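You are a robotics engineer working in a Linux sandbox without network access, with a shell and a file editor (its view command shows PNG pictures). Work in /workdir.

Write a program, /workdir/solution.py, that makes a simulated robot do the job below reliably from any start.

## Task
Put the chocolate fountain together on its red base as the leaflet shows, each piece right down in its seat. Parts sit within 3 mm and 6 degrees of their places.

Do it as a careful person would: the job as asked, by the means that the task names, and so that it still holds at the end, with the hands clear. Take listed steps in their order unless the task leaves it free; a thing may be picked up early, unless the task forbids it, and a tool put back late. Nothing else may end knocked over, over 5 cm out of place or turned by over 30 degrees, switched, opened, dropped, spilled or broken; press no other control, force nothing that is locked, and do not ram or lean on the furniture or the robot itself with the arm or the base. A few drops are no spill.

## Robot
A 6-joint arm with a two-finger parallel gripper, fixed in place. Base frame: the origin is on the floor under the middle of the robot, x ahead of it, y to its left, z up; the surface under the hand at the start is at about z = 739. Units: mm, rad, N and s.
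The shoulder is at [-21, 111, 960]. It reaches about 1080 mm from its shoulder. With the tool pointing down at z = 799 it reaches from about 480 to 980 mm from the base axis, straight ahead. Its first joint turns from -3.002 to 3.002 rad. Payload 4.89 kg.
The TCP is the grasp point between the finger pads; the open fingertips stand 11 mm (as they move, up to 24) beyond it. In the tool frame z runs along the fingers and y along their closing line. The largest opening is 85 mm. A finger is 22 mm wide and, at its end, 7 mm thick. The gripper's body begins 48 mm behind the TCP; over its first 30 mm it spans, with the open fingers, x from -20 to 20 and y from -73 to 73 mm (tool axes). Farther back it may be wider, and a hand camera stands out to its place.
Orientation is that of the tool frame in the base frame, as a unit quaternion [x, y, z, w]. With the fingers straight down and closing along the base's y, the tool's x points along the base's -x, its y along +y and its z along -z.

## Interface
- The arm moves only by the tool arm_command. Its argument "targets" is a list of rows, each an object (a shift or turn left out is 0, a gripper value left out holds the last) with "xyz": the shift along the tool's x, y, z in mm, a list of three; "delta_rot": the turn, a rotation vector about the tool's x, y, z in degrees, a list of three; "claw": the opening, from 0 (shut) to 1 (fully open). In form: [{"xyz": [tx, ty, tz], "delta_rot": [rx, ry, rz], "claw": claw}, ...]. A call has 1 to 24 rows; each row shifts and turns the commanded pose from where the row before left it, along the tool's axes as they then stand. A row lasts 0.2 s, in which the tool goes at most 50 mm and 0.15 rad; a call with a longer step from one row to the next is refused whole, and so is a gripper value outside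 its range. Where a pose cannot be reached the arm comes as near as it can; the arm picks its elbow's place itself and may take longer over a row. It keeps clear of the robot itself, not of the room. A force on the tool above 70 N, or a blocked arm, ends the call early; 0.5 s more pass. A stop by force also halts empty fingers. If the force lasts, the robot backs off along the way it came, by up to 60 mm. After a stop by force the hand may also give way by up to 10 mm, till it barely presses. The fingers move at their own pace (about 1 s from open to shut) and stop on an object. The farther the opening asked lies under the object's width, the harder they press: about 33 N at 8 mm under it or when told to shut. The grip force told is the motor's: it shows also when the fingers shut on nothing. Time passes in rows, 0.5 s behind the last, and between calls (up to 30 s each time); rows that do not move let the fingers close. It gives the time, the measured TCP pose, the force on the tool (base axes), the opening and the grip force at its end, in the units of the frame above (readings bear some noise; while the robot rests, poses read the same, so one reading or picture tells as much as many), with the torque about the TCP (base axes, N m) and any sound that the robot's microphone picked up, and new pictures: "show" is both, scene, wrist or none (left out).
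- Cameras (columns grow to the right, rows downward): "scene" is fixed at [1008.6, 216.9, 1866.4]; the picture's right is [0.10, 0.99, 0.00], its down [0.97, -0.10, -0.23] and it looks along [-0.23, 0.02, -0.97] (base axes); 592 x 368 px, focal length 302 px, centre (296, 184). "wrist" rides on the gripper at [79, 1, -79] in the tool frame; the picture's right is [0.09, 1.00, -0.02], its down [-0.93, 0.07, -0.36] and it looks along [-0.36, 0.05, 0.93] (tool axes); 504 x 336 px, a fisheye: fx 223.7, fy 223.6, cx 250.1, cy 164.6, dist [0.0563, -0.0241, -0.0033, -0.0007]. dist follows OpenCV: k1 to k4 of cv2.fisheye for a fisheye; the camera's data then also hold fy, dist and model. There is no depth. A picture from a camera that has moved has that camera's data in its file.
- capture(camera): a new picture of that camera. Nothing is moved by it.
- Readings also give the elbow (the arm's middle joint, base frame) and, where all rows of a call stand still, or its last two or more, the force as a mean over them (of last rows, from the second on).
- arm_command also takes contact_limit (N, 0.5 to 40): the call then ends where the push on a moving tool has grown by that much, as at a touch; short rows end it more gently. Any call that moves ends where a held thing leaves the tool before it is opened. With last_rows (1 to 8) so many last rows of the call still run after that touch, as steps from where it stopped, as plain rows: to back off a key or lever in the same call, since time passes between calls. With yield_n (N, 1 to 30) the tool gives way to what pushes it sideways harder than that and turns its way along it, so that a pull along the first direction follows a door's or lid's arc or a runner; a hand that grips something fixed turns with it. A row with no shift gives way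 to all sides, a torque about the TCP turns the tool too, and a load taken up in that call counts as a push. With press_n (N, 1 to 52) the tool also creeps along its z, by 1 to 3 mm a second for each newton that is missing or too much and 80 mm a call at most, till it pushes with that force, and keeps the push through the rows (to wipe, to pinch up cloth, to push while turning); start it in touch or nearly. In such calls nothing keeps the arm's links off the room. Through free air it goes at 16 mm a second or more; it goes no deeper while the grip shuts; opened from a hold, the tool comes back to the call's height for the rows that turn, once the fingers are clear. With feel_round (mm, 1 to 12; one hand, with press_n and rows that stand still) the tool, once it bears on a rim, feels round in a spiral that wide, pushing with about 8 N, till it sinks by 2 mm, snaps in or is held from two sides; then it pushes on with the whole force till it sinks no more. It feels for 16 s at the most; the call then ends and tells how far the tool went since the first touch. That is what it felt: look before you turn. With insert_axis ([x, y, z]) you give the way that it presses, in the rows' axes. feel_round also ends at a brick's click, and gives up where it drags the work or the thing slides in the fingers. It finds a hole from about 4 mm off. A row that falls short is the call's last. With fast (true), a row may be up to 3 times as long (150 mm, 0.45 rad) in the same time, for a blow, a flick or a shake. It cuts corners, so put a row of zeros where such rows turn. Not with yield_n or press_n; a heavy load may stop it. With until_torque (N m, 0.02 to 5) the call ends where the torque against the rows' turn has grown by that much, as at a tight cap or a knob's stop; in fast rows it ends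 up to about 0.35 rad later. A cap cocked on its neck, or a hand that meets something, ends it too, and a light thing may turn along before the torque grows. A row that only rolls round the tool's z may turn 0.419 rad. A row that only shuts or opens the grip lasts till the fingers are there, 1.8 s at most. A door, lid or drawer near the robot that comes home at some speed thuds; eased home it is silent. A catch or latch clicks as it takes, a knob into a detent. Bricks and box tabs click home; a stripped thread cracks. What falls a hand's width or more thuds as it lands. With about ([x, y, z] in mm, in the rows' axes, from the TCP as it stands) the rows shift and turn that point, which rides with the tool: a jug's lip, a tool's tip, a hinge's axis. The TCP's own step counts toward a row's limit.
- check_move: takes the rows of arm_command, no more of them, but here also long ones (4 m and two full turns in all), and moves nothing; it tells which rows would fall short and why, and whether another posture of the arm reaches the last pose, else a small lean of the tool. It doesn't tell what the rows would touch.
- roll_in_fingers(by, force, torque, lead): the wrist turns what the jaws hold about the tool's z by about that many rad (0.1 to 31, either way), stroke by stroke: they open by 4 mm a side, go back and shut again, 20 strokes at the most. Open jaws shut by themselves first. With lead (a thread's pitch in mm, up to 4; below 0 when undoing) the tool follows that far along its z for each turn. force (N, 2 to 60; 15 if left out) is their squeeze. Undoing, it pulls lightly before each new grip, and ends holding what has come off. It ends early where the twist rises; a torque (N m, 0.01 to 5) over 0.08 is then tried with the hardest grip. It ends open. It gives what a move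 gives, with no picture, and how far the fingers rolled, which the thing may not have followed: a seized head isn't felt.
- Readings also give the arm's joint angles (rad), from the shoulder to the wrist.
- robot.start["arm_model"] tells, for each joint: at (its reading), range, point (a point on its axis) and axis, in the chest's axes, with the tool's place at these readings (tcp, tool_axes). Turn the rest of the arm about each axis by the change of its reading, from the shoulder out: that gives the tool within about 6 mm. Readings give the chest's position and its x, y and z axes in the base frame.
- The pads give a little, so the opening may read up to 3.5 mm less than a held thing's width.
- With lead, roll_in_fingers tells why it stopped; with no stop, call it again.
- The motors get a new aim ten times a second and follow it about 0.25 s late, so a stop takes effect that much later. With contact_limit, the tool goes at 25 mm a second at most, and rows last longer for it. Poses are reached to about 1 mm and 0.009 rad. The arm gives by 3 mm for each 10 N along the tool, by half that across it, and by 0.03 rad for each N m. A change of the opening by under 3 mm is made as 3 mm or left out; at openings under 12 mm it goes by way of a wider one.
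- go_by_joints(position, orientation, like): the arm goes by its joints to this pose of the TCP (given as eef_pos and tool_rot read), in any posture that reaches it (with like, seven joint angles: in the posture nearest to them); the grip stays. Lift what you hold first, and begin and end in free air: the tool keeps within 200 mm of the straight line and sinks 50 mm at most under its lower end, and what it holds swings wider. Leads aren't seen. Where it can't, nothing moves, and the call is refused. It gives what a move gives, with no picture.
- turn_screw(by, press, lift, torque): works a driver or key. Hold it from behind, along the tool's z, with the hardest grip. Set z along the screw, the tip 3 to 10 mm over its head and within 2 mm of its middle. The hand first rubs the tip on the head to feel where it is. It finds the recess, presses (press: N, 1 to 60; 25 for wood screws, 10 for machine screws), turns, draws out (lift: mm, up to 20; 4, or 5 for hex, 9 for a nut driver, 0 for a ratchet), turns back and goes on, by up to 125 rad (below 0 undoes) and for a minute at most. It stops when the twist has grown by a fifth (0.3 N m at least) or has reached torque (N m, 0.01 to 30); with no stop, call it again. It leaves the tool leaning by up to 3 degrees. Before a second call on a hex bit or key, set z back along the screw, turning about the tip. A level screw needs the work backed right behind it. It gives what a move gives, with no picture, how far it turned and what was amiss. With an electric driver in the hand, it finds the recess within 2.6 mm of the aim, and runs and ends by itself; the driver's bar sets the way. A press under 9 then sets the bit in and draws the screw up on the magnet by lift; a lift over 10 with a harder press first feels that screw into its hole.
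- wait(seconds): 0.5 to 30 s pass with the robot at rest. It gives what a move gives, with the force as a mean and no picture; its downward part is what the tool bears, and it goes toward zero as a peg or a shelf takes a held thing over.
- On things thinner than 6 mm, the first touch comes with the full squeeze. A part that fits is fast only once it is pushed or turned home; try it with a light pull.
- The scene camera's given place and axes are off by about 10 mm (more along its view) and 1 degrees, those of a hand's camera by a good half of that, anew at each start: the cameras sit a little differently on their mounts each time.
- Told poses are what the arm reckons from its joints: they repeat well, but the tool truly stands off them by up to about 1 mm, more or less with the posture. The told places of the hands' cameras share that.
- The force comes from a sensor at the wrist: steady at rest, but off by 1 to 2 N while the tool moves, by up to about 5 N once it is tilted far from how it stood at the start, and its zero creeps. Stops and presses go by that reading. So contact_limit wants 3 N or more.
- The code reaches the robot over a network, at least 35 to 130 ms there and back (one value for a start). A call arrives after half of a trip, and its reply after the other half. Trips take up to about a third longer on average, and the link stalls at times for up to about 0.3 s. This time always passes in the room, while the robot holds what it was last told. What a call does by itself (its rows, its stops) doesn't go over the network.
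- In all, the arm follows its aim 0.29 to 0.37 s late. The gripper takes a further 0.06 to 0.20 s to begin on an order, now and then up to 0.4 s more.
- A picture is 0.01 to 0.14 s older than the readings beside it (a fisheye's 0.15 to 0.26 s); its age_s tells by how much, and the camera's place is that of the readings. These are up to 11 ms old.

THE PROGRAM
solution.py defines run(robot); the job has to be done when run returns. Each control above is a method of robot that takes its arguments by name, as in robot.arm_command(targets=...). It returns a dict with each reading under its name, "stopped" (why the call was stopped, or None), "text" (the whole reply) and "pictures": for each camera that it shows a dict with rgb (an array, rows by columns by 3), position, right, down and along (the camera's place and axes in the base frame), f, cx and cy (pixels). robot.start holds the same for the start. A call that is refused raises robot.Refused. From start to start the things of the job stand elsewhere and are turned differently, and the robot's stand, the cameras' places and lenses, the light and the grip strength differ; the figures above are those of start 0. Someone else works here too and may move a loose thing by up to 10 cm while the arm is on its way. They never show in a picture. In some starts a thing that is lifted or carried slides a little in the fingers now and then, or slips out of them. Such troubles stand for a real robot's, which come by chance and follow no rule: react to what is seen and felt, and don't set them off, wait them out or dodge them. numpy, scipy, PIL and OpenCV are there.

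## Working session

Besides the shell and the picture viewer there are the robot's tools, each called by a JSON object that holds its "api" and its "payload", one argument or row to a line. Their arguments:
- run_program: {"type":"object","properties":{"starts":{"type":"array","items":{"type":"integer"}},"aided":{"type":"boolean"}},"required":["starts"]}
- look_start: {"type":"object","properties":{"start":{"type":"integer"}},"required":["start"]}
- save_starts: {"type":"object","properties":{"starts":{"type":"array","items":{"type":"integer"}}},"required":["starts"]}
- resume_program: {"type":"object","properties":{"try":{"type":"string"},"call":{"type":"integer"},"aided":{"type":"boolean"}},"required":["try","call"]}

Start 0 reads:
time: 0.0
eef_pos: [403.1, 416.6, 1110.8]
tool_rot: [0.0, 1.0, 0.0, 0.0]
ft_force: [0.0, 0.0, 0.0]
torque: [0.0, 0.0, 0.0]
grip_width: 85.2
finger_force: 0.0
joint angles: [0.632, 0.077, 0.0, 1.574, 1.649, 1.571, 0.63]
elbow: [82.0, 25.1, 1384.1]
chest position: [0.0, -0.1, 960.0]
chest axes: [[1.0, 0.0, 0.0], [0.0, 1.0, 0.0], [0.0, 0.0, 1.0]]
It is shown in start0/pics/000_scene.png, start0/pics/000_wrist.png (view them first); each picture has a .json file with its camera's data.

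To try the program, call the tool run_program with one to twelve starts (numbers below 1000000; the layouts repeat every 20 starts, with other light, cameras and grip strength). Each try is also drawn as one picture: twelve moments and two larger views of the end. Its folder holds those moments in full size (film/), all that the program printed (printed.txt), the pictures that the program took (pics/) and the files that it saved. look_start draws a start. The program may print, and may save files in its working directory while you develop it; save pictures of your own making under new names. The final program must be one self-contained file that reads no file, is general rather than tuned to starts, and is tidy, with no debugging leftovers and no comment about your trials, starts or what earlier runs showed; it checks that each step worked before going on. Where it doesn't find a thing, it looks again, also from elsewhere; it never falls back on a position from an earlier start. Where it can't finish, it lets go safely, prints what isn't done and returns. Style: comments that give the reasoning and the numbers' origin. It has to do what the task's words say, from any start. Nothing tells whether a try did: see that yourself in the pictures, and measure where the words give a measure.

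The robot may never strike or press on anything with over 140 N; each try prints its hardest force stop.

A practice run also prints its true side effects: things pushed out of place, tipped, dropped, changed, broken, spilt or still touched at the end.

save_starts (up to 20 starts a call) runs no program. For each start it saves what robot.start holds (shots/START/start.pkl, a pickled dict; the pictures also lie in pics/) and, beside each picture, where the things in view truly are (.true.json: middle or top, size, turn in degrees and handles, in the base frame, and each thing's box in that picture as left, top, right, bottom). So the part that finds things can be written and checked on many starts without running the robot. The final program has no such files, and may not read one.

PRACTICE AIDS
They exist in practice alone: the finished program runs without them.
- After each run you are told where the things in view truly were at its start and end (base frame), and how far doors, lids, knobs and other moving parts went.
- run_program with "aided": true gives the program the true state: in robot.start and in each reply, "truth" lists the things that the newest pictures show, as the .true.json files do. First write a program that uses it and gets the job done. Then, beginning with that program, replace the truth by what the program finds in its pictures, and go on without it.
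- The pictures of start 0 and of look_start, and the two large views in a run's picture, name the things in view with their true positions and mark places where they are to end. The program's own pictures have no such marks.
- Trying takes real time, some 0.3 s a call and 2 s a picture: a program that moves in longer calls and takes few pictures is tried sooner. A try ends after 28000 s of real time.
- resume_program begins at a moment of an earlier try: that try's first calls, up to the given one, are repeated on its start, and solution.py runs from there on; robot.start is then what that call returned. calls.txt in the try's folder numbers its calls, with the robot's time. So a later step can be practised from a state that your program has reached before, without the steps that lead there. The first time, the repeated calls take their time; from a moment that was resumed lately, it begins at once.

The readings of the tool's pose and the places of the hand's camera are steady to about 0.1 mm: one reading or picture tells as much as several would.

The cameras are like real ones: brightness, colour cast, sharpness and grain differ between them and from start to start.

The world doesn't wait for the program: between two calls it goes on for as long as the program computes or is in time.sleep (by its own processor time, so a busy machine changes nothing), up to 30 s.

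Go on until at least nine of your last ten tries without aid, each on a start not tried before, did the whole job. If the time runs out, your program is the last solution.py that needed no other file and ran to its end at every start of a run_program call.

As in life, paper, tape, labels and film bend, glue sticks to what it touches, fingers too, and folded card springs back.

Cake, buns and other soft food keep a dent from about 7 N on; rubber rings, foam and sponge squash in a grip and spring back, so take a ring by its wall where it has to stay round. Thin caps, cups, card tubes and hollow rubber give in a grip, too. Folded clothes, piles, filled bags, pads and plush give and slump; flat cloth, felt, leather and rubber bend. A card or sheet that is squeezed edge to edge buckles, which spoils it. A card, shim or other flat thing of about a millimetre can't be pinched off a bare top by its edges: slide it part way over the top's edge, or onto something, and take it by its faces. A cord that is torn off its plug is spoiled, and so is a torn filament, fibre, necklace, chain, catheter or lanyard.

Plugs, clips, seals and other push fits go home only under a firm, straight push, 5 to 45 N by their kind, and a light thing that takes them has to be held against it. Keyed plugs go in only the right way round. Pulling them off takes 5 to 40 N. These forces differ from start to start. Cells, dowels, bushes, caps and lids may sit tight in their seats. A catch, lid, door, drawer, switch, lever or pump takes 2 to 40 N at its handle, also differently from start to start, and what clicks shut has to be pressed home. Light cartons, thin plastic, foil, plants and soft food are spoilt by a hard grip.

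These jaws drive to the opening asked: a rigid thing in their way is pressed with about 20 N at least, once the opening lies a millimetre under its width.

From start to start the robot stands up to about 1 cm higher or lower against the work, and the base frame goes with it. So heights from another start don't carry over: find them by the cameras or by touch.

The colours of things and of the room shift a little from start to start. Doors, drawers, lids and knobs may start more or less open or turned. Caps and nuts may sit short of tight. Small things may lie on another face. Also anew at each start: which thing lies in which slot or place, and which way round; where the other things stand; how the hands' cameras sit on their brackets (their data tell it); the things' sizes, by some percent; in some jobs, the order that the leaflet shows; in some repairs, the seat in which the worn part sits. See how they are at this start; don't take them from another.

```bash
cd /workdir; ls -laR . | head -50; cat start0/pics/*.json; nproc; free -g; python3 -c "import cv2, scipy, numpy; print(cv2.__version__, scipy.__version__, numpy.__version__)"
```

```text
.:
total 16
drwxr-xr-x  4 agent agent 4096 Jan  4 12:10 .
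drwxr-xr-x 22 root  root  4096 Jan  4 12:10 ..
drwxr-xr-x  2 agent agent 4096 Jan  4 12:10 pics
drwxr-xr-x  3 agent agent 4096 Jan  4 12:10 start0

./pics:
total 8
drwxr-xr-x 2 agent agent 4096 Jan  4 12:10 .
drwxr-xr-x 4 agent agent 4096 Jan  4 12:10 ..

./start0:
total 12
drwxr-xr-x 3 agent agent 4096 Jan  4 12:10 .
drwxr-xr-x 4 agent agent 4096 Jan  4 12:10 ..
drwxr-xr-x 2 agent agent 4096 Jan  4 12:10 pics

./start0/pics:
total 576
drwxr-xr-x 2 agent agent   4096 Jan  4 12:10 .
drwxr-xr-x 3 agent agent   4096 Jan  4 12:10 ..
-rw-r--r-- 1 agent agent    193 Jan  1  1970 000_scene.json
-rw-r--r-- 1 agent agent 305520 Jan  1  1970 000_scene.png
-rw-r--r-- 1 agent agent    274 Jan  1  1970 000_wrist.json
-rw-r--r-- 1 agent agent 265028 Jan  1  1970 000_wrist.png
{"position": [1008.6, 216.9, 1866.4], "right": [0.1026, 0.9947, 0.0], "down": [0.9689, -0.1, -0.2263], "along": [-0.2251, 0.0232, -0.9741], "f": 301.5, "cx": 296.0, "cy": 184.0, "age_s": 0.048}{"position": [324.4, 417.1, 1189.8], "right": [-0.0871, 0.9961, 0.0179], "down": [0.9284, 0.0747, 0.3639], "along": [0.3611, 0.0484, -0.9313], "f": 223.7, "cx": 250.1, "cy": 164.6, "fy": 223.6, "dist": [0.0563, -0.0241, -0.0033, -0.0007], "model": "fisheye", "age_s": 0.211}2
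               total        used        free      shared  buff/cache   available
Mem:               3           0           3           0           0           3
Swap:              0           0           0
4.12.0 1.16.1 2.3.5
```

View /workdir/start0/pics/000_scene.png

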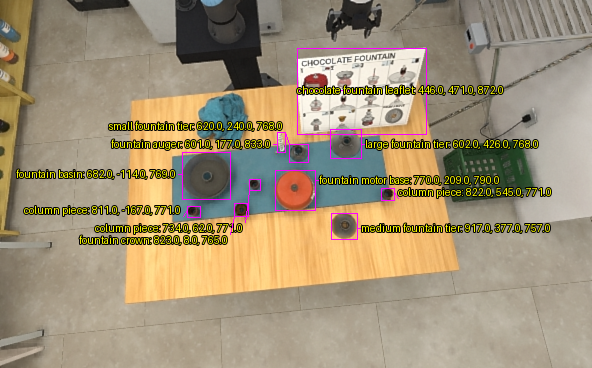

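View /workdir/start0/pics/000_wrist.png

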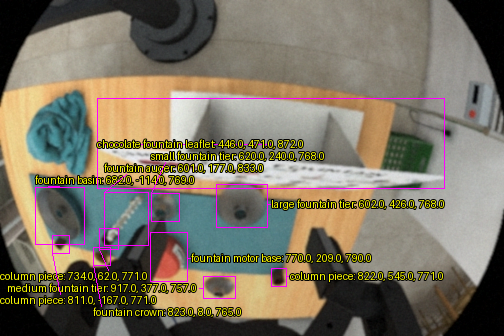

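{"api": "save_starts", "payload": {
  "starts": [0,1,2,3,4,5,6,7,8,9]
}}

```text
shots/0: start.pkl, pics/000_scene.true.json, pics/000_wrist.true.json
shots/1: start.pkl, pics/000_scene.true.json, pics/000_wrist.true.json
shots/2: start.pkl, pics/000_scene.true.json, pics/000_wrist.true.json
shots/3: start.pkl, pics/000_scene.true.json, pics/000_wrist.true.json
shots/4: start.pkl, pics/000_scene.true.json, pics/000_wrist.true.json
shots/5: start.pkl, pics/000_scene.true.json, pics/000_wrist.true.json
shots/6: start.pkl, pics/000_scene.true.json, pics/000_wrist.true.json
shots/7: start.pkl, pics/000_scene.true.json, pics/000_wrist.true.json
shots/8: start.pkl, pics/000_scene.true.json, pics/000_wrist.true.json
shots/9: start.pkl, pics/000_scene.true.json, pics/000_wrist.true.json
```

```bash
cd /workdir; ls -R shots | head -40; cat shots/0/pics/*scene*.true.json
```

```text
shots:
0
1
2
3
4
5
6
7
8
9

shots/0:
pics
start.pkl

shots/0/pics:
000_scene.json
000_scene.png
000_scene.true.json
000_wrist.json
000_wrist.png
000_wrist.true.json

shots/1:
pics
start.pkl

shots/1/pics:
000_scene.json
000_scene.png
000_scene.true.json
000_wrist.json
000_wrist.png
000_wrist.true.json

shots/2:
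pics
start.pkl

{"time_s": 0.0, "things": [{"name": "fountain motor base", "centre": [770.0, 209.0, 790.0], "size": [150.0, 150.0, 80.0], "yaw": -177.0, "tilt": 0, "foot_top_z": [750.0, 831.0], "box": [275, 170, 315, 210]}, {"name": "fountain basin", "centre": [682.0, -114.0, 769.0], "size": [178.0, 178.0, 37.0], "yaw": 31.0, "tilt": 0, "foot_top_z": [750.0, 788.0], "box": [182, 152, 230, 199]}, {"name": "fountain auger", "centre": [601.0, 177.0, 833.0], "size": [18.0, 18.0, 164.0], "yaw": 19.0, "tilt": 0, "foot_top_z": [750.0, 915.0], "box": [277, 132, 285, 152]}, {"name": "column piece", "centre": [734.0, 62.0, 771.0], "size": [36.0, 36.0, 41.0], "yaw": 12.0, "tilt": 0, "foot_top_z": [750.0, 791.0], "box": [249, 179, 260, 190]}, {"name": "large fountain tier", "centre": [602.0, 426.0, 768.0], "size": [120.0, 120.0, 36.0], "yaw": -30.0, "tilt": 0, "foot_top_z": [750.0, 786.0], "box": [330, 129, 361, 158]}, {"name": "column piece", "centre": [822.0, 545.0, 771.0], "size": [36.0, 36.0, 41.0], "yaw": 36.0, "tilt": 0, "foot_top_z": [750.0, 791.0], "box": [381, 188, 394, 200]}, {"name": "medium fountain tier", "centre": [917.0, 377.0, 757.0], "size": [97.0, 97.0, 36.0], "yaw": -24.0, "tilt": 0, "foot_top_z": [739.0, 775.0], "box": [331, 213, 357, 239]}, {"name": "column piece", "centre": [811.0, -167.0, 771.0], "size": [36.0, 36.0, 41.0], "yaw": -106.0, "tilt": 0, "foot_top_z": [750.0, 791.0], "box": [187, 206, 200, 217]}, {"name": "small fountain tier", "centre": [620.0, 240.0, 768.0], "size": [73.0, 73.0, 36.0], "yaw": 123.0, "tilt": 0, "foot_top_z": [750.0, 786.0], "box": [289, 144, 308, 162]}, {"name": "fountain crown", "centre": [823.0, 8.0, 765.0], "size": [50.0, 50.0, 30.0], "yaw": -6.0, "tilt": 0, "foot_top_z": [750.0, 780.0], "box": [234, 203, 248, 216]}, {"name": "chocolate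 fountain leaflet", "centre": [446.0, 471.0, 872.0], "size": [420.0, 193.0, 265.0], "yaw": 89.0, "tilt": 0, "foot_top_z": [739.0, 1004.0], "box": [297, 48, 426, 134]}]}
```

{"api": "save_starts", "payload": {
  "starts": [10,11,12,13,14,15,16,17,18,19]
}}

```text
shots/10: start.pkl, pics/000_scene.true.json, pics/000_wrist.true.json
shots/11: start.pkl, pics/000_scene.true.json, pics/000_wrist.true.json
shots/12: start.pkl, pics/000_scene.true.json, pics/000_wrist.true.json
shots/13: start.pkl, pics/000_scene.true.json, pics/000_wrist.true.json
shots/14: start.pkl, pics/000_scene.true.json, pics/000_wrist.true.json
shots/15: start.pkl, pics/000_scene.true.json, pics/000_wrist.true.json
shots/16: start.pkl, pics/000_scene.true.json, pics/000_wrist.true.json
shots/17: start.pkl, pics/000_scene.true.json, pics/000_wrist.true.json
shots/18: start.pkl, pics/000_scene.true.json, pics/000_wrist.true.json
shots/19: start.pkl, pics/000_scene.true.json, pics/000_wrist.true.json
```

```bash
cd /workdir; mkdir -p dev; python3 -c "
import pickle, numpy as np
s=pickle.load(open('shots/0/start.pkl','rb'))
for k,v in s.items():
    if k=='pictures':
        for c,p in v.items():
            print(c,{kk:(vv if kk!='rgb' else vv.shape) for kk,vv in p.items()})
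    else: print(k,v)
import cv2
im=s['pictures']['scene']['rgb']
cv2.imwrite('dev/a.png',cv2.resize(im[30:270,150:450,::-1],None,fx=4,fy=4,interpolation=cv2.INTER_CUBIC))
"

```

```text
stopped None
text time: 0.0
eef_pos: [403.1, 416.6, 1110.8]
tool_rot: [0.0, 1.0, 0.0, 0.0]
ft_force: [0.0, 0.0, 0.0]
torque: [0.0, 0.0, 0.0]
grip_width: 85.2
finger_force: 0.0
joint angles: [0.632, 0.077, 0.0, 1.574, 1.649, 1.571, 0.63]
elbow: [82.0, 25.1, 1384.1]
chest position: [0.0, -0.1, 960.0]
chest axes: [[1.0, 0.0, 0.0], [0.0, 1.0, 0.0], [0.0, 0.0, 1.0]]
time 0.0
eef_pos [403.1, 416.6, 1110.8]
tool_rot [0.0, 1.0, 0.0, 0.0]
ft_force [0.0, 0.0, 0.0]
torque [0.0, 0.0, 0.0]
grip_width 85.2
finger_force 0.0
joint angles [0.632, 0.077, 0.0, 1.574, 1.649, 1.571, 0.63]
elbow [82.0, 25.1, 1384.1]
chest position [0.0, -0.1, 960.0]
chest axes [[1.0, 0.0, 0.0], [0.0, 1.0, 0.0], [0.0, 0.0, 1.0]]
scene {'position': array([1008.6,  216.9, 1866.4]), 'right': array([0.1026, 0.9947, 0.    ]), 'down': array([ 0.9689, -0.1   , -0.2263]), 'along': array([-0.2251,  0.0232, -0.9741]), 'f': 301.5, 'cx': 296.0, 'cy': 184.0, 'age_s': 0.048, 'rgb': (368, 592, 3)}
wrist {'position': array([ 324.4,  417.1, 1189.8]), 'right': array([-0.0871,  0.9961,  0.0179]), 'down': array([0.9284, 0.0747, 0.3639]), 'along': array([ 0.3611,  0.0484, -0.9313]), 'f': 223.7, 'cx': 250.1, 'cy': 164.6, 'fy': 223.6, 'dist': array([ 0.0563, -0.0241, -0.0033, -0.0007]), 'model': 'fisheye', 'age_s': 0.211, 'rgb': (336, 504, 3)}
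arm_model {'at': [0.63111, 0.0761, 0.0, 1.57394, 1.64916, 1.57132, 0.63076], 'range': [[-2.96706, 2.96706], [-1.65806, 1.95477], [0.0, 0.0], [0.03491, 2.86234], [-1.15192, 4.76475], [-2.96706, 2.96706], [-3.05433, 3.05433]], 'point': [[60.0, 0.0, 0.0], [-21.4, 111.4, 0.0], [-21.4, 111.4, 0.0], [81.9, 24.7, 423.8], [397.4, 255.3, 392.8], [322.5, 357.8, 392.8], [403.2, 416.7, 292.7]], 'axis': [[0.0, 0.0, 1.0], [-0.59, 0.8074, 0.0], [0.0, 0.0, 0.0], [-0.59, 0.8074, 0.0], [0.59, -0.8074, 0.0], [-0.8074, -0.59, 0.0007], [-0.0003, -0.0009, -1.0]], 'slides': [False, False, False, False, False, False, False], 'tcp': [403.2, 416.6, 150.6], 'tool_axes': [[-1.0, -0.0003, 0.0003], [-0.0003, 1.0, -0.0009], [-0.0003, -0.0009, -1.0]]}
```

View /workdir/dev/a.png

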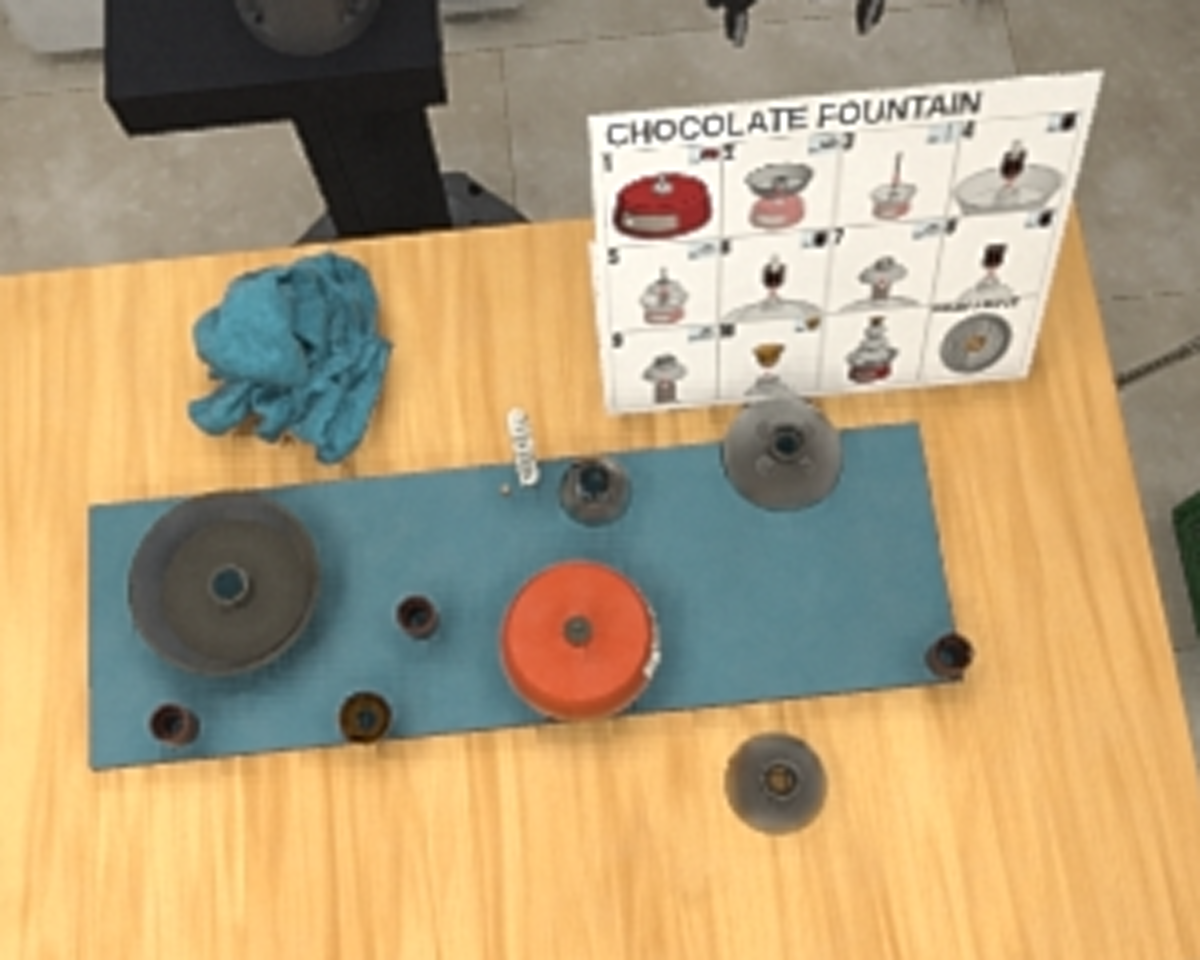

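```bash
cd /workdir; python3 -c "
import pickle, numpy as np, cv2, json
for g in range(4):
    ims=[]
    for i in range(g*6,min(20,g*6+6)):
        s=pickle.load(open(f'shots/{i}/start.pkl','rb'))
        im=s['pictures']['scene']['rgb'][:,:,::-1].copy()
        im=cv2.resize(im,(888,552),interpolation=cv2.INTER_CUBIC)
        cv2.putText(im,str(i),(10,30),0,1,(0,0,255),2)
        ims.append(im)
    while len(ims)<6: ims.append(np.zeros_like(ims[0]))
    cv2.imwrite(f'dev/m{g}.png',np.vstack([np.hstack(ims[k:k+2]) for k in (0,2,4)]))
for i in range(20):
    s=pickle.load(open(f'shots/{i}/start.pkl','rb'))
    t=json.load(open(f'shots/{i}/pics/000_scene.true.json'))
    p=s['pictures']['scene']; w=s['pictures']['wrist']
    print(i,s['eef_pos'],s['tool_rot'],p['position'],p['along'],p['f'],p['rgb'].shape,w['f'],w['rgb'].shape, w['position']-s['eef_pos'],w['along'])
    for th in t['things']: print('    ',th['name'].ljust(28),th['centre'],th['size'],th['yaw'],th['tilt'],th['foot_top_z'])
"

```

```text
0 [403.1, 416.6, 1110.8] [0.0, 1.0, 0.0, 0.0] [1008.6  216.9 1866.4] [-0.2251  0.0232 -0.9741] 301.5 (368, 592, 3) 223.7 (336, 504, 3) [-78.7   0.5  79. ] [ 0.3611  0.0484 -0.9313]
     fountain motor base          [770.0, 209.0, 790.0] [150.0, 150.0, 80.0] -177.0 0 [750.0, 831.0]
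     fountain basin               [682.0, -114.0, 769.0] [178.0, 178.0, 37.0] 31.0 0 [750.0, 788.0]
     fountain auger               [601.0, 177.0, 833.0] [18.0, 18.0, 164.0] 19.0 0 [750.0, 915.0]
     column piece                 [734.0, 62.0, 771.0] [36.0, 36.0, 41.0] 12.0 0 [750.0, 791.0]
     large fountain tier          [602.0, 426.0, 768.0] [120.0, 120.0, 36.0] -30.0 0 [750.0, 786.0]
     column piece                 [822.0, 545.0, 771.0] [36.0, 36.0, 41.0] 36.0 0 [750.0, 791.0]
     medium fountain tier         [917.0, 377.0, 757.0] [97.0, 97.0, 36.0] -24.0 0 [739.0, 775.0]
     column piece                 [811.0, -167.0, 771.0] [36.0, 36.0, 41.0] -106.0 0 [750.0, 791.0]
     small fountain tier          [620.0, 240.0, 768.0] [73.0, 73.0, 36.0] 123.0 0 [750.0, 786.0]
     fountain crown               [823.0, 8.0, 765.0] [50.0, 50.0, 30.0] -6.0 0 [750.0, 780.0]
     chocolate fountain leaflet   [446.0, 471.0, 872.0] [420.0, 193.0, 265.0] 89.0 0 [739.0, 1004.0]
1 [304.7, 362.8, 1017.5] [0.0, 1.0, 0.0, 0.0] [1097.4  546.  1709.2] [-0.4083 -0.2904 -0.8654] 444.8 (368, 592, 3) 216.5 (336, 504, 3) [-84.1   2.3  77.4] [ 0.4271  0.038  -0.9034]
     fountain motor base          [754.0, 208.0, 796.0] [155.0, 155.0, 83.0] -164.0 0 [754.0, 838.0]
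     fountain basin               [666.0, -197.0, 774.0] [184.0, 184.0, 39.0] 28.0 0 [754.0, 793.0]
     fountain auger               [581.0, 118.0, 839.0] [19.0, 19.0, 170.0] 78.0 0 [754.0, 925.0]
     column piece                 [729.0, 26.0, 776.0] [38.0, 38.0, 43.0] -145.0 0 [754.0, 797.0]
     large fountain tier          [603.0, 415.0, 773.0] [124.0, 124.0, 37.0] 118.0 0 [754.0, 791.0]
     column piece                 [870.0, 479.0, 764.0] [38.0, 38.0, 43.0] -118.0 0 [743.0, 785.0]
     medium fountain tier         [831.0, 328.0, 773.0] [100.0, 100.0, 37.0] 63.0 0 [754.0, 791.0]
     column piece                 [794.0, -85.0, 776.0] [38.0, 38.0, 43.0] 136.0 0 [754.0, 797.0]
     small fountain tier          [588.0, -22.0, 773.0] [76.0, 76.0, 37.0] -28.0 0 [754.0, 791.0]
     fountain crown               [806.0, -253.0, 770.0] [52.0, 52.0, 31.0] -116.0 0 [754.0, 785.0]
     chocolate fountain leaflet   [427.0, 468.0, 875.0] [420.0, 193.0, 265.0] 86.0 0 [743.0, 1008.0]
2 [523.9, 375.5, 1092.1] [0.0, 1.0, -0.001, -0.001] [ 1.0959e+03 -1.6000e+00  1.8573e+03] [-0.3294  0.0643 -0.942 ] 410.0 (368, 592, 3) 222.0 (336, 504, 3) [-78.5   4.7  79.1] [ 0.4571 -0.0704 -0.8866]
     fountain motor base          [804.0, 48.0, 800.0] [151.0, 151.0, 81.0] 67.0 0 [759.0, 840.0]
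     fountain basin               [689.0, -329.0, 778.0] [179.0, 179.0, 38.0] 180.0 0 [759.0, 797.0]
     fountain auger               [645.0, 78.0, 842.0] [18.0, 18.0, 166.0] -12.0 0 [759.0, 925.0]
     column piece                 [758.0, -143.0, 780.0] [37.0, 37.0, 41.0] -178.0 0 [759.0, 801.0]
     large fountain tier          [719.0, 218.0, 777.0] [121.0, 121.0, 36.0] 36.0 0 [759.0, 795.0]
     column piece                 [960.0, 440.0, 769.0] [37.0, 37.0, 41.0] -128.0 0 [748.0, 790.0]
     medium fountain tier         [886.0, 276.0, 777.0] [98.0, 98.0, 36.0] 22.0 0 [759.0, 795.0]
     column piece                 [879.0, -256.0, 769.0] [37.0, 37.0, 41.0] -119.0 0 [748.0, 790.0]
     small fountain tier          [618.0, -194.0, 777.0] [74.0, 74.0, 36.0] -145.0 0 [759.0, 795.0]
     fountain crown               [881.0, -167.0, 763.0] [51.0, 51.0, 30.0] -102.0 0 [748.0, 778.0]
     chocolate fountain leaflet   [545.0, 403.0, 881.0] [420.0, 193.0, 265.0] 75.0 0 [748.0, 1014.0]
3 [384.9, -317.2, 1056.0] [0.0, 1.0, 0.0, 0.0] [1004.3 -385.  1820.1] [-0.2308  0.2474 -0.941 ] 393.5 (368, 592, 3) 227.0 (336, 504, 3) [-82.5   1.6  74.9] [ 0.4452 -0.0132 -0.8954]
     fountain motor base          [806.0, -108.0, 798.0] [149.0, 149.0, 80.0] -109.0 0 [758.0, 838.0]
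     fountain basin               [631.0, -406.0, 776.0] [177.0, 177.0, 37.0] 36.0 0 [758.0, 795.0]
     fountain auger               [652.0, -92.0, 840.0] [18.0, 18.0, 164.0] -14.0 0 [758.0, 922.0]
     column piece                 [770.0, -224.0, 778.0] [36.0, 36.0, 41.0] -91.0 0 [758.0, 799.0]
     large fountain tier          [759.0, 227.0, 775.0] [120.0, 120.0, 36.0] 164.0 0 [758.0, 793.0]
     column piece                 [917.0, 199.0, 778.0] [36.0, 36.0, 41.0] -137.0 0 [758.0, 799.0]
     medium fountain tier         [930.0, 55.0, 773.0] [96.0, 96.0, 36.0] -15.0 11 [746.0, 800.0]
     column piece                 [880.0, -352.0, 767.0] [36.0, 36.0, 41.0] -166.0 0 [747.0, 787.0]
     small fountain tier          [620.0, -239.0, 775.0] [73.0, 73.0, 36.0] 122.0 0 [758.0, 793.0]
     fountain crown               [783.0, -575.0, 761.0] [50.0, 50.0, 30.0] -31.0 0 [747.0, 776.0]Traceback (most recent call last):
  File "<string>", line 18, in <module>
    for th in t['things']: print('    ',th['name'].ljust(28),th['centre'],th['size'],th['yaw'],th['tilt'],th['foot_top_z'])
                                                                          ~~^^^^^^^^
KeyError: 'size'
```

View /workdir/dev/m0.png

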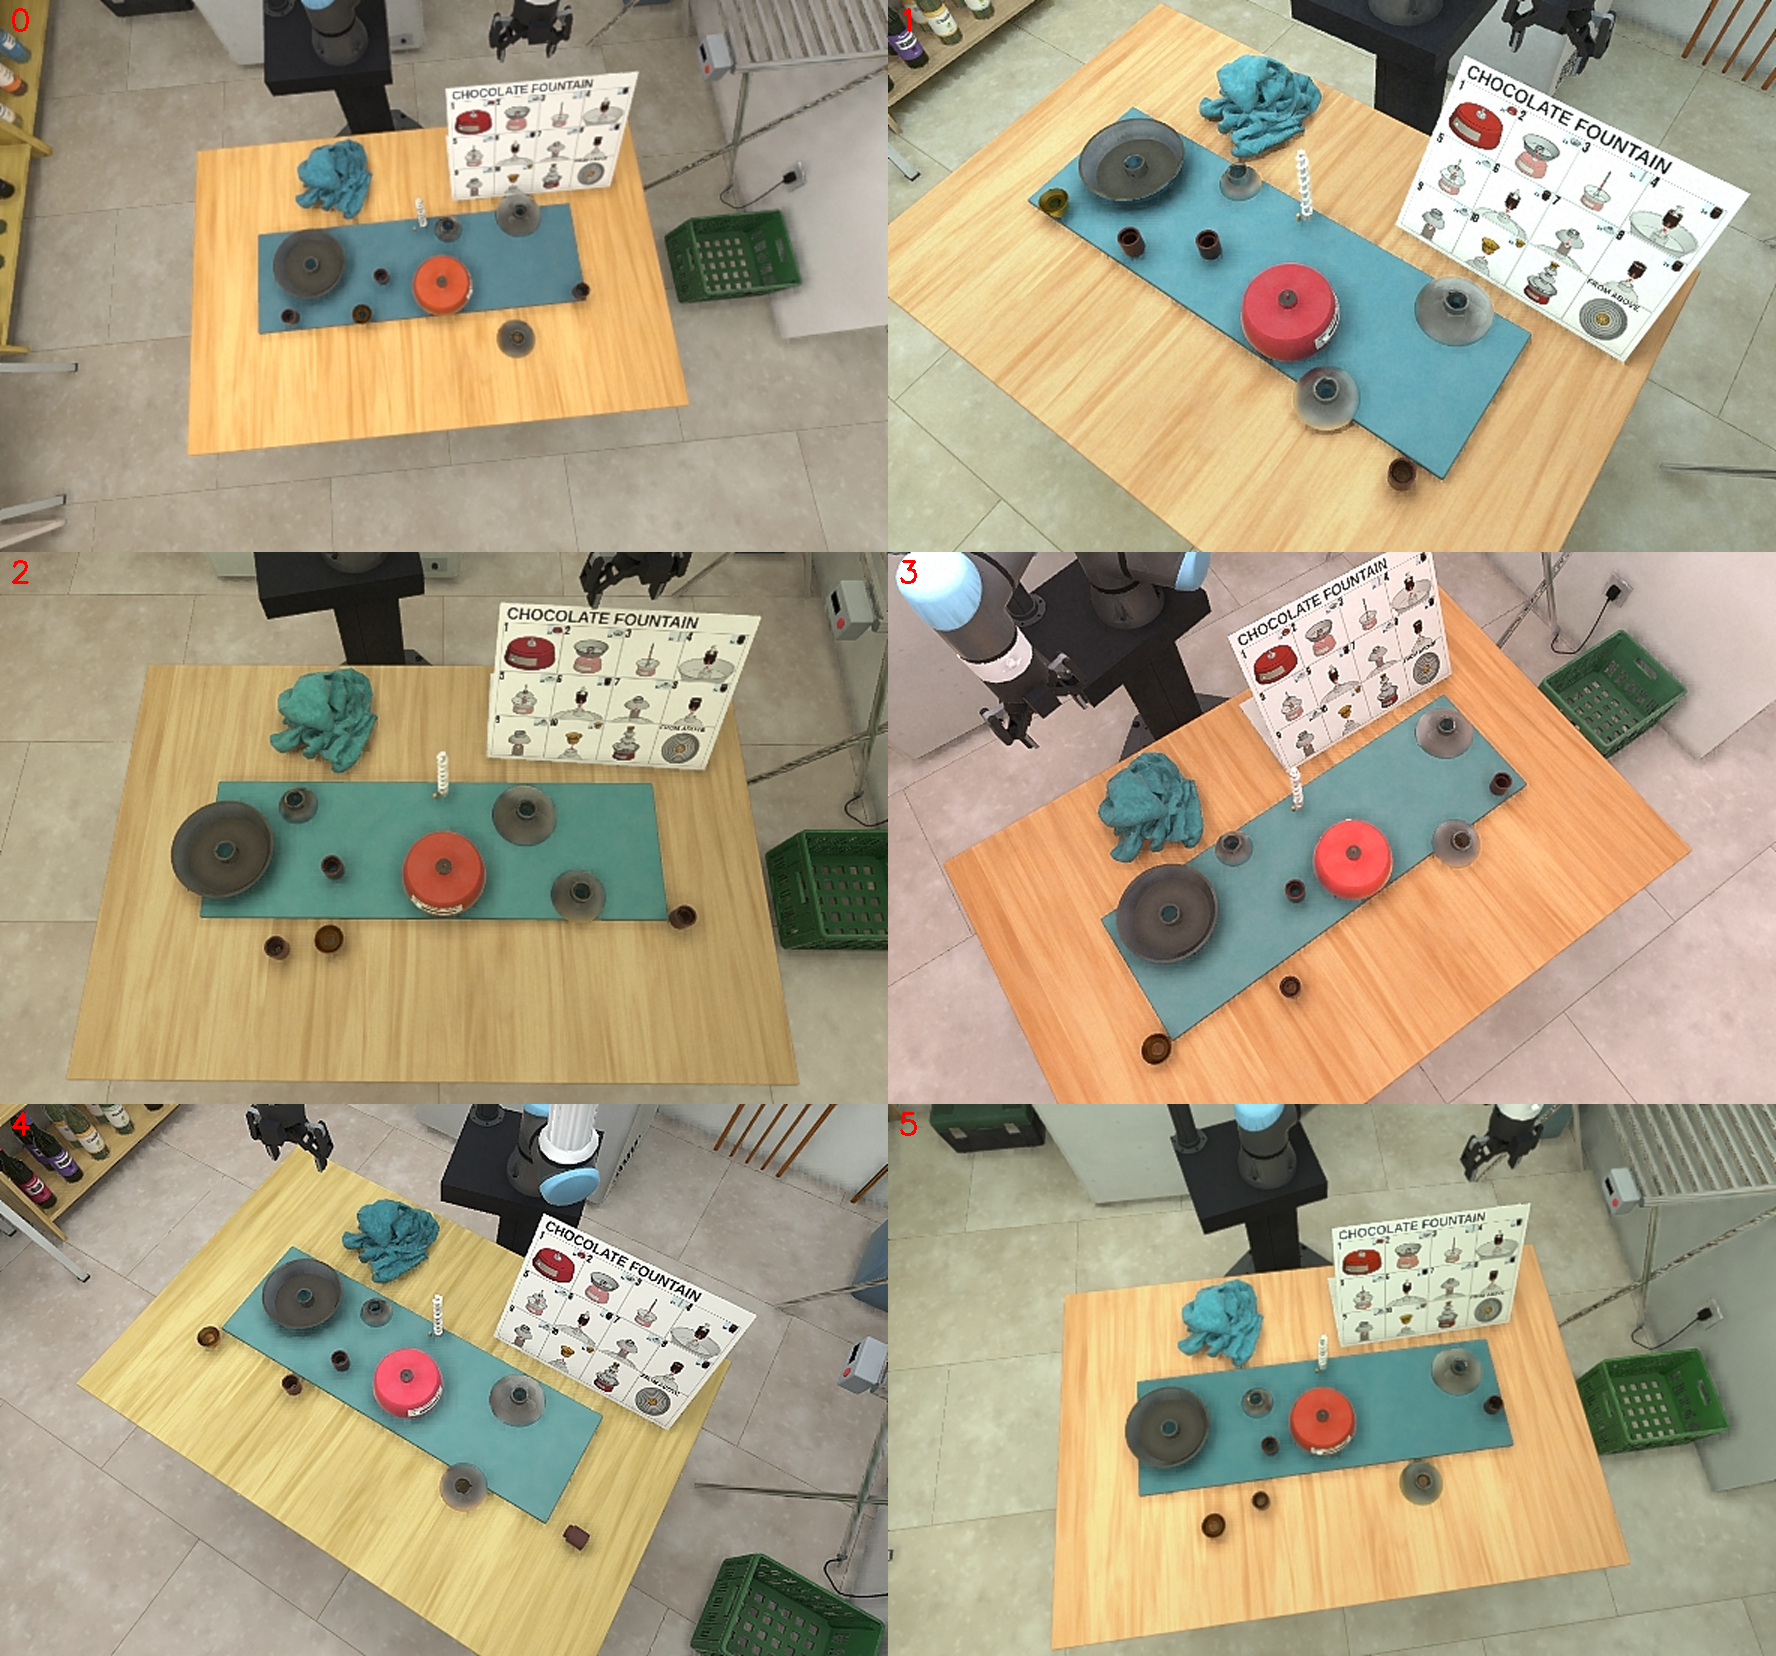

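{"api": "look_start", "payload": {
  "start": 1
}}

```text
time: 0.0
eef_pos: [304.7, 362.8, 1017.5]
tool_rot: [0.0, 1.0, 0.0, 0.0]
ft_force: [0.0, 0.0, 0.0]
torque: [0.0, 0.0, 0.0]
grip_width: 85.2
finger_force: 0.1
joint angles: [0.667, -0.133, 0.0, 2.018, 1.885, 1.571, 0.667]
elbow: [12.0, -29.0, 1381.2]
chest position: [0.0, 0.1, 960.1]
chest axes: [[1.0, 0.0001, 0.0], [-0.0001, 1.0, 0.0], [0.0, 0.0, 1.0]]
pictures: runs/003_start1/pics/000_scene.png, runs/003_start1/pics/000_wrist.png
```

```bash
cd /workdir; python3 -c "
import pickle, numpy as np, cv2, json
short={'fountain motor base':'base','fountain basin':'basin','fountain auger':'auger','column piece':'col','large fountain tier':'L','medium fountain tier':'M','small fountain tier':'S','fountain crown':'crown','chocolate fountain leaflet':'leaf'}
for i in range(20):
    s=pickle.load(open(f'shots/{i}/start.pkl','rb'))
    t=json.load(open(f'shots/{i}/pics/000_scene.true.json'))
    p=s['pictures']['scene']; w=s['pictures']['wrist']
    print(i,s['eef_pos'],'scene',p['position'].round(),p['f'],'wr',w['f'], (w['position']-s['eef_pos']).round(),w['along'].round(2),'basinD',t['things'][1]['size'][0])
    out=[]
    for th in t['things']:
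        if 'size' not in th: out.append(str(th)); continue
        c=th['centre']
        out.append('%s(%d,%d,f%d r%d)%s'%(short.get(th['name'],th['name']),c[0],c[1],th['foot_top_z'][0],np.hypot(c[0],c[1]),' TILT %d'%th['tilt'] if th['tilt'] else ''))
    print('    ',' '.join(out))
"

```

```text
0 [403.1, 416.6, 1110.8] scene [1009.  217. 1866.] 301.5 wr 223.7 [-79.   0.  79.] [ 0.36  0.05 -0.93] basinD 178.0
     base(770,209,f750 r797) basin(682,-114,f750 r691) auger(601,177,f750 r626) col(734,62,f750 r736) L(602,426,f750 r737) col(822,545,f750 r986) M(917,377,f739 r991) col(811,-167,f750 r828) S(620,240,f750 r664) crown(823,8,f750 r823) leaf(446,471,f739 r648)
1 [304.7, 362.8, 1017.5] scene [1097.  546. 1709.] 444.8 wr 216.5 [-84.   2.  77.] [ 0.43  0.04 -0.9 ] basinD 184.0
     base(754,208,f754 r782) basin(666,-197,f754 r694) auger(581,118,f754 r592) col(729,26,f754 r729) L(603,415,f754 r732) col(870,479,f743 r993) M(831,328,f754 r893) col(794,-85,f754 r798) S(588,-22,f754 r588) crown(806,-253,f754 r844) leaf(427,468,f743 r633)
2 [523.9, 375.5, 1092.1] scene [1096.   -2. 1857.] 410.0 wr 222.0 [-78.   5.  79.] [ 0.46 -0.07 -0.89] basinD 179.0
     base(804,48,f759 r805) basin(689,-329,f759 r763) auger(645,78,f759 r649) col(758,-143,f759 r771) L(719,218,f759 r751) col(960,440,f748 r1056) M(886,276,f759 r927) col(879,-256,f748 r915) S(618,-194,f759 r647) crown(881,-167,f748 r896) leaf(545,403,f748 r677)
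3 [384.9, -317.2, 1056.0] scene [1004. -385. 1820.] 393.5 wr 227.0 [-82.   2.  75.] [ 0.45 -0.01 -0.9 ] basinD 177.0
     base(806,-108,f758 r813) basin(631,-406,f758 r750) auger(652,-92,f758 r658) col(770,-224,f758 r801) L(759,227,f758 r792) col(917,199,f758 r938) M(930,55,f746 r931) TILT 11 col(880,-352,f747 r947) S(620,-239,f758 r664) crown(783,-575,f747 r971) {'name': 'teal t-shirt', 'centre': [440.0, -287.0, 780.0], 'corners': [[376.0, -193.0, 749.0], [354.0, -316.0, 749.0], [464.0, -407.0, 748.0], [558.0, -274.0, 754.0]], 'top_z': 858.0, 'own_corners': [[416.0, -271.0, 780.0], [428.0, -320.0, 748.0], [477.0, -233.0, 748.0], [464.0, -407.0, 748.0]], 'lies_open': 0.18, 'neck': [483.0, -319.0, 748.0], 'box': [140, 133, 211, 207]}
4 [418.6, -407.8, 1071.3] scene [1061.   68. 1865.] 372.6 wr 218.7 [-79.   1.  78.] [ 0.38 -0.02 -0.93] basinD 178.0
     base(670,-126,f752 r681) basin(541,-418,f752 r683) auger(531,-103,f752 r540) col(667,-279,f752 r723) L(629,105,f752 r637) col(869,282,f734 r913) TILT 90 M(843,48,f738 r844) TILT 10 col(746,-360,f741 r828) S(522,-254,f752 r580) crown(697,-579,f741 r906) {'name': 'teal t-shirt', 'centre': [324.0, -285.0, 774.0], 'corners': [[263.0, -190.0, 743.0], [238.0, -312.0, 743.0], [347.0, -406.0, 742.0], [442.0, -275.0, 748.0]], 'top_z': 852.0, 'own_corners': [[301.0, -269.0, 774.0], [312.0, -318.0, 742.0], [363.0, -232.0, 742.0], [347.0, -406.0, 742.0]], 'lies_open': 0.18, 'neck': [367.0, -318.0, 742.0], 'box': [228, 63, 293, 120]}
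5 [474.9, 347.8, 1095.8] scene [1042. -222. 1915.] 353.1 wr 229.4 [-81.  -1.  80.] [ 0.37 -0.04 -0.93] basinD 180.0
     base(751,-104,f754 r758) basin(649,-426,f754 r776) auger(622,-56,f754 r624) col(766,-231,f754 r800) L(743,235,f754 r779) col(853,269,f754 r894) M(952,53,f743 r953) col(869,-287,f743 r915) S(654,-227,f754 r692) crown(883,-395,f743 r967) leaf(535,227,f743 r581)
6 [380.8, 494.2, 1014.1] scene [1045.  764. 1572.] 442.7 wr 220.6 [-81.  -4.  74.] [ 0.37  0.06 -0.93] basinD 177.0
     base(820,104,f745 r826) basin(670,-253,f745 r716) auger(619,25,f745 r619) col(763,-113,f745 r771) L(665,307,f745 r732) col(880,411,f745 r971) M(872,287,f745 r918) col(916,-223,f734 r942) S(623,-99,f745 r630) crown(866,-130,f732 r875) TILT 4 leaf(476,384,f734 r611) {'name': 'heated airer key', 'centre': [346.0, 830.0, 834.0], 'handles': [[346.0, 828.0, 834.0]], 'moves': 'slides', 'axis': [0.06, 1.0, 0.0], 'now': -0.0, 'shut_open': [0.0, 2.0]}
7 [560.4, 24.4, 1123.3] scene [1145.   75. 1894.] 505.5 wr 229.6 [-82.  -4.  79.] [ 0.47  0.05 -0.88] basinD 185.0
     base(743,106,f756 r750) basin(621,-266,f756 r675) auger(551,64,f756 r554) col(776,-113,f756 r784) L(568,343,f756 r663) col(843,414,f744 r939) M(828,291,f741 r877) TILT 8 col(806,-257,f744 r845) TILT 4 S(574,-83,f756 r579) crown(864,-178,f744 r882) teal parts board(653,63,f744 r656) {'name': 'teal t-shirt', 'centre': [392.0, -146.0, 777.0], 'corners': [[309.0, -68.0, 747.0], [314.0, -193.0, 747.0], [441.0, -258.0, 745.0], [504.0, -109.0, 752.0]], 'top_z': 856.0, 'own_corners': [[365.0, -136.0, 778.0], [387.0, -181.0, 746.0], [416.0, -85.0, 745.0], [441.0, -258.0, 745.0]], 'lies_open': 0.18, 'neck': [440.0, -168.0, 746.0], 'box': [155, 53, 235, 130]}
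8 [560.8, -5.0, 1102.7] scene [ 973.  -57. 1863.] 485.5 wr 229.7 [-81.  -1.  79.] [ 0.42  0.01 -0.91] basinD 188.0
     base(716,134,f744 r728) basin(616,-223,f744 r655) auger(574,61,f744 r577) col(691,-43,f744 r692) L(612,438,f744 r752) col(898,480,f727 r1018) TILT 90 M(758,356,f744 r837) col(840,-174,f732 r857) S(588,-59,f744 r590) crown(775,-71,f744 r778) teal parts board(662,73,f732 r666) {'name': 'teal t-shirt', 'centre': [387.0, -129.0, 765.0], 'corners': [[307.0, -48.0, 734.0], [308.0, -173.0, 734.0], [433.0, -242.0, 733.0], [500.0, -94.0, 740.0]], 'top_z': 843.0, 'own_corners': [[361.0, -118.0, 765.0], [381.0, -163.0, 733.0], [414.0, -68.0, 733.0], [433.0, -242.0, 733.0]], 'lies_open': 0.18, 'neck': [435.0, -152.0, 733.0], 'box': [129, 108, 208, 190]}
9 [457.6, -71.1, 1067.8] scene [1031.  231. 1926.] 501.3 wr 226.3 [-82.  -3.  73.] [ 0.44  0.05 -0.9 ] basinD 184.0
     base(659,294,f758 r721) basin(671,-99,f758 r678) auger(518,248,f758 r574) col(692,135,f758 r705) L(464,577,f758 r740) col(644,644,f758 r910) M(742,512,f744 r901) TILT 8 col(831,51,f746 r832) S(591,39,f758 r592) crown(849,-41,f745 r849) TILT 4 {'name': 'teal t-shirt', 'centre': [408.0, 5.0, 779.0], 'corners': [[309.0, 63.0, 748.0], [342.0, -57.0, 749.0], [481.0, -92.0, 747.0], [508.0, 68.0, 754.0]], 'top_z': 857.0, 'own_corners': [[379.0, 10.0, 780.0], [411.0, -29.0, 747.0], [418.0, 71.0, 747.0], [481.0, -92.0, 747.0]], 'lies_open': 0.18, 'neck': [460.0, -5.0, 748.0], 'box': [165, 76, 242, 156]}
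10 [263.3, 497.5, 1073.4] scene [1229. -396. 1460.] 382.0 wr 241.5 [-75.  -3.  74.] [ 0.45  0.   -0.89] basinD 181.0
     base(683,160,f759 r701) basin(674,-166,f759 r694) auger(556,145,f759 r574) col(795,23,f759 r795) L(556,437,f759 r707) col(643,533,f759 r835) M(730,386,f759 r825) col(870,-26,f748 r870) S(668,-26,f759 r668) crown(863,-137,f748 r873) leaf(359,473,f748 r593) {'name': 'heated airer key', 'centre': [148.0, 867.0, 848.0], 'handles': [[148.0, 865.0, 848.0]], 'moves': 'slides', 'axis': [-0.11, 0.99, 0.0], 'now': -0.0, 'shut_open': [0.0, 2.0]}
11 [433.1, -161.5, 1110.4] scene [1079.   59. 1826.] 300.9 wr 220.4 [-82.  -1.  79.] [ 0.5   0.06 -0.86] basinD 182.0
     base(869,-63,f751 r871) basin(700,-365,f751 r789) auger(679,-65,f751 r682) col(848,-235,f751 r879) L(776,176,f751 r795) col(1020,311,f739 r1066) M(971,129,f751 r979) col(882,-287,f751 r927) S(691,-183,f751 r714) crown(922,-402,f739 r1005) {'name': 'teal t-shirt', 'centre': [484.0, -258.0, 772.0], 'corners': [[418.0, -166.0, 741.0], [399.0, -290.0, 742.0], [513.0, -377.0, 740.0], [602.0, -241.0, 747.0]], 'top_z': 850.0, 'own_corners': [[460.0, -243.0, 773.0], [474.0, -291.0, 740.0], [520.0, -203.0, 740.0], [513.0, -377.0, 740.0]], 'lies_open': 0.18, 'neck': [528.0, -289.0, 741.0], 'box': [222, 84, 278, 135]}
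12 [303.2, 325.9, 1103.2] scene [ 958.  361. 1869.] 440.2 wr 228.6 [-86.  -7.  80.] [ 0.39 -0.03 -0.92] basinD 189.0
     base(636,428,f760 r766) basin(631,37,f760 r632) auger(509,334,f760 r608) col(688,258,f760 r734) L(502,575,f760 r763) col(633,819,f760 r1035) M(655,655,f760 r926) col(749,127,f760 r759) S(616,210,f760 r650) crown(853,49,f748 r854) leaf(252,635,f748 r683) {'name': 'teal t-shirt', 'centre': [394.0, 72.0, 781.0], 'corners': [[294.0, 126.0, 750.0], [330.0, 7.0, 750.0], [470.0, -24.0, 749.0], [492.0, 137.0, 756.0]], 'top_z': 859.0, 'own_corners': [[366.0, 75.0, 781.0], [398.0, 37.0, 749.0], [402.0, 137.0, 749.0], [470.0, -24.0, 749.0]], 'lies_open': 0.18, 'neck': [447.0, 63.0, 749.0], 'box': [157, 109, 228, 183]}
13 [530.0, 299.6, 1012.6] scene [1344.  506. 1465.] 505.5 wr 218.3 [-78.  -6.  76.] [ 0.37  0.05 -0.93] basinD 178.0
     base(736,-35,f753 r736) basin(613,-319,f753 r691) auger(579,25,f753 r579) col(695,-201,f753 r723) L(697,353,f753 r781) col(850,304,f753 r902) M(779,155,f753 r794) col(803,-229,f742 r835) S(576,-149,f753 r594) crown(799,-317,f742 r859) leaf(457,319,f742 r557) teal parts board(677,-13,f742 r677)
14 [464.3, -226.1, 1048.4] scene [1125. -180. 1822.] 487.3 wr 218.3 [-82.   2.  79.] [ 0.39 -0.   -0.92] basinD 179.0
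     base(650,-34,f754 r650) basin(551,-326,f754 r640) auger(531,-6,f754 r531) col(676,-177,f754 r698) L(613,287,f754 r676) col(726,348,f754 r805) M(847,111,f743 r854) col(710,-337,f754 r785) S(516,-173,f754 r544) crown(737,-433,f743 r854) {'name': 'teal t-shirt', 'centre': [347.0, -221.0, 776.0], 'corners': [[274.0, -132.0, 746.0], [264.0, -257.0, 746.0], [382.0, -338.0, 744.0], [463.0, -197.0, 751.0]], 'top_z': 854.0, 'own_corners': [[322.0, -207.0, 777.0], [338.0, -254.0, 744.0], [379.0, -163.0, 744.0], [382.0, -338.0, 744.0]], 'lies_open': 0.18, 'neck': [393.0, -248.0, 745.0], 'box': [149, 62, 228, 139]} teal parts board(633,-32,f743 r633)
15 [289.6, 419.1, 1044.3] scene [1275. 1047. 1694.] 505.5 wr 231.6 [-75.  -6.  74.] [ 0.4  -0.01 -0.92] basinD 187.0
     base(811,173,f747 r829) basin(753,-234,f747 r788) auger(660,119,f747 r670) col(830,28,f747 r830) L(629,416,f747 r754) col(737,527,f747 r906) M(826,440,f747 r935) col(894,-50,f747 r895) S(667,-40,f747 r668) crown(902,-296,f747 r949) leaf(437,324,f736 r544)
16 [578.0, -121.5, 1020.3] scene [1109.  258. 1890.] 437.0 wr 237.8 [-76.  -4.  73.] [ 0.45  0.   -0.89] basinD 177.0
     base(713,115,f753 r722) basin(609,-348,f753 r701) auger(536,30,f753 r536) col(708,-117,f753 r717) L(610,423,f753 r742) col(785,477,f742 r918) M(846,307,f742 r899) col(759,-157,f753 r775) S(587,-189,f753 r616) crown(794,-346,f742 r866) teal parts board(649,29,f742 r649) {'name': 'teal t-shirt', 'centre': [378.0, -173.0, 775.0], 'corners': [[298.0, -92.0, 744.0], [298.0, -217.0, 745.0], [424.0, -286.0, 743.0], [491.0, -139.0, 750.0]], 'top_z': 853.0, 'own_corners': [[352.0, -162.0, 776.0], [372.0, -207.0, 743.0], [404.0, -113.0, 743.0], [424.0, -286.0, 743.0]], 'lies_open': 0.18, 'neck': [426.0, -197.0, 743.0], 'box': [183, 32, 255, 98]}
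17 [510.2, -201.9, 1075.1] scene [1064.  559. 1871.] 277.4 wr 217.4 [-76.  -6.  76.] [ 0.48  0.04 -0.88] basinD 187.0
     base(815,235,f757 r848) basin(744,-73,f757 r747) auger(650,218,f757 r685) col(812,86,f757 r816) L(629,553,f757 r837) col(763,570,f757 r952) M(866,663,f742 r1090) TILT 8 col(903,-49,f757 r904) S(656,74,f757 r660) crown(962,-200,f745 r982) {'name': 'teal t-shirt', 'centre': [495.0, -4.0, 778.0], 'corners': [[405.0, 66.0, 747.0], [423.0, -58.0, 747.0], [556.0, -110.0, 746.0], [603.0, 46.0, 753.0]], 'top_z': 856.0, 'own_corners': [[468.0, 4.0, 778.0], [494.0, -38.0, 746.0], [513.0, 60.0, 746.0], [556.0, -110.0, 746.0]], 'lies_open': 0.18, 'neck': [546.0, -20.0, 746.0], 'box': [247, 93, 295, 135]}
18 [548.8, -114.2, 1101.0] scene [1074.  168. 1848.] 436.5 wr 229.5 [-84.  -1.  78.] [ 0.44  0.01 -0.9 ] basinD 185.0
     base(661,344,f743 r745) basin(633,23,f743 r633) auger(512,320,f743 r603) col(739,173,f743 r758) L(468,634,f743 r788) col(628,757,f743 r983) M(688,549,f743 r880) col(786,74,f743 r789) S(559,184,f743 r588) crown(872,-65,f731 r874) {'name': 'teal t-shirt', 'centre': [400.0, 56.0, 764.0], 'corners': [[300.0, 111.0, 733.0], [336.0, -9.0, 734.0], [476.0, -39.0, 732.0], [499.0, 121.0, 739.0]], 'top_z': 842.0, 'own_corners': [[372.0, 59.0, 765.0], [404.0, 22.0, 732.0], [408.0, 121.0, 732.0], [476.0, -39.0, 732.0]], 'lies_open': 0.18, 'neck': [453.0, 47.0, 733.0], 'box': [170, 102, 238, 173]}
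19 [510.9, 182.6, 1113.9] scene [ 930.  528. 1852.] 442.2 wr 221.0 [-81.  -3.  76.] [ 0.37  0.04 -0.93] basinD 176.0
     base(735,129,f750 r746) basin(638,-167,f750 r659) auger(570,102,f750 r579) col(740,-72,f750 r743) L(581,334,f750 r670) col(803,577,f739 r988) M(782,303,f750 r838) col(872,-143,f739 r883) S(582,-28,f750 r582) crown(872,-13,f739 r872) teal parts board(677,115,f739 r686) leaf(380,472,f739 r605) {'name': 'teal t-shirt', 'centre': [417.0, -85.0, 772.0], 'corners': [[331.0, -10.0, 741.0], [341.0, -135.0, 742.0], [472.0, -194.0, 740.0], [527.0, -42.0, 747.0]], 'top_z': 850.0, 'own_corners': [[390.0, -75.0, 773.0], [414.0, -119.0, 740.0], [439.0, -22.0, 740.0], [472.0, -194.0, 740.0]], 'lies_open': 0.18, 'neck': [467.0, -104.0, 741.0], 'box': [220, 21, 300, 91]}
```

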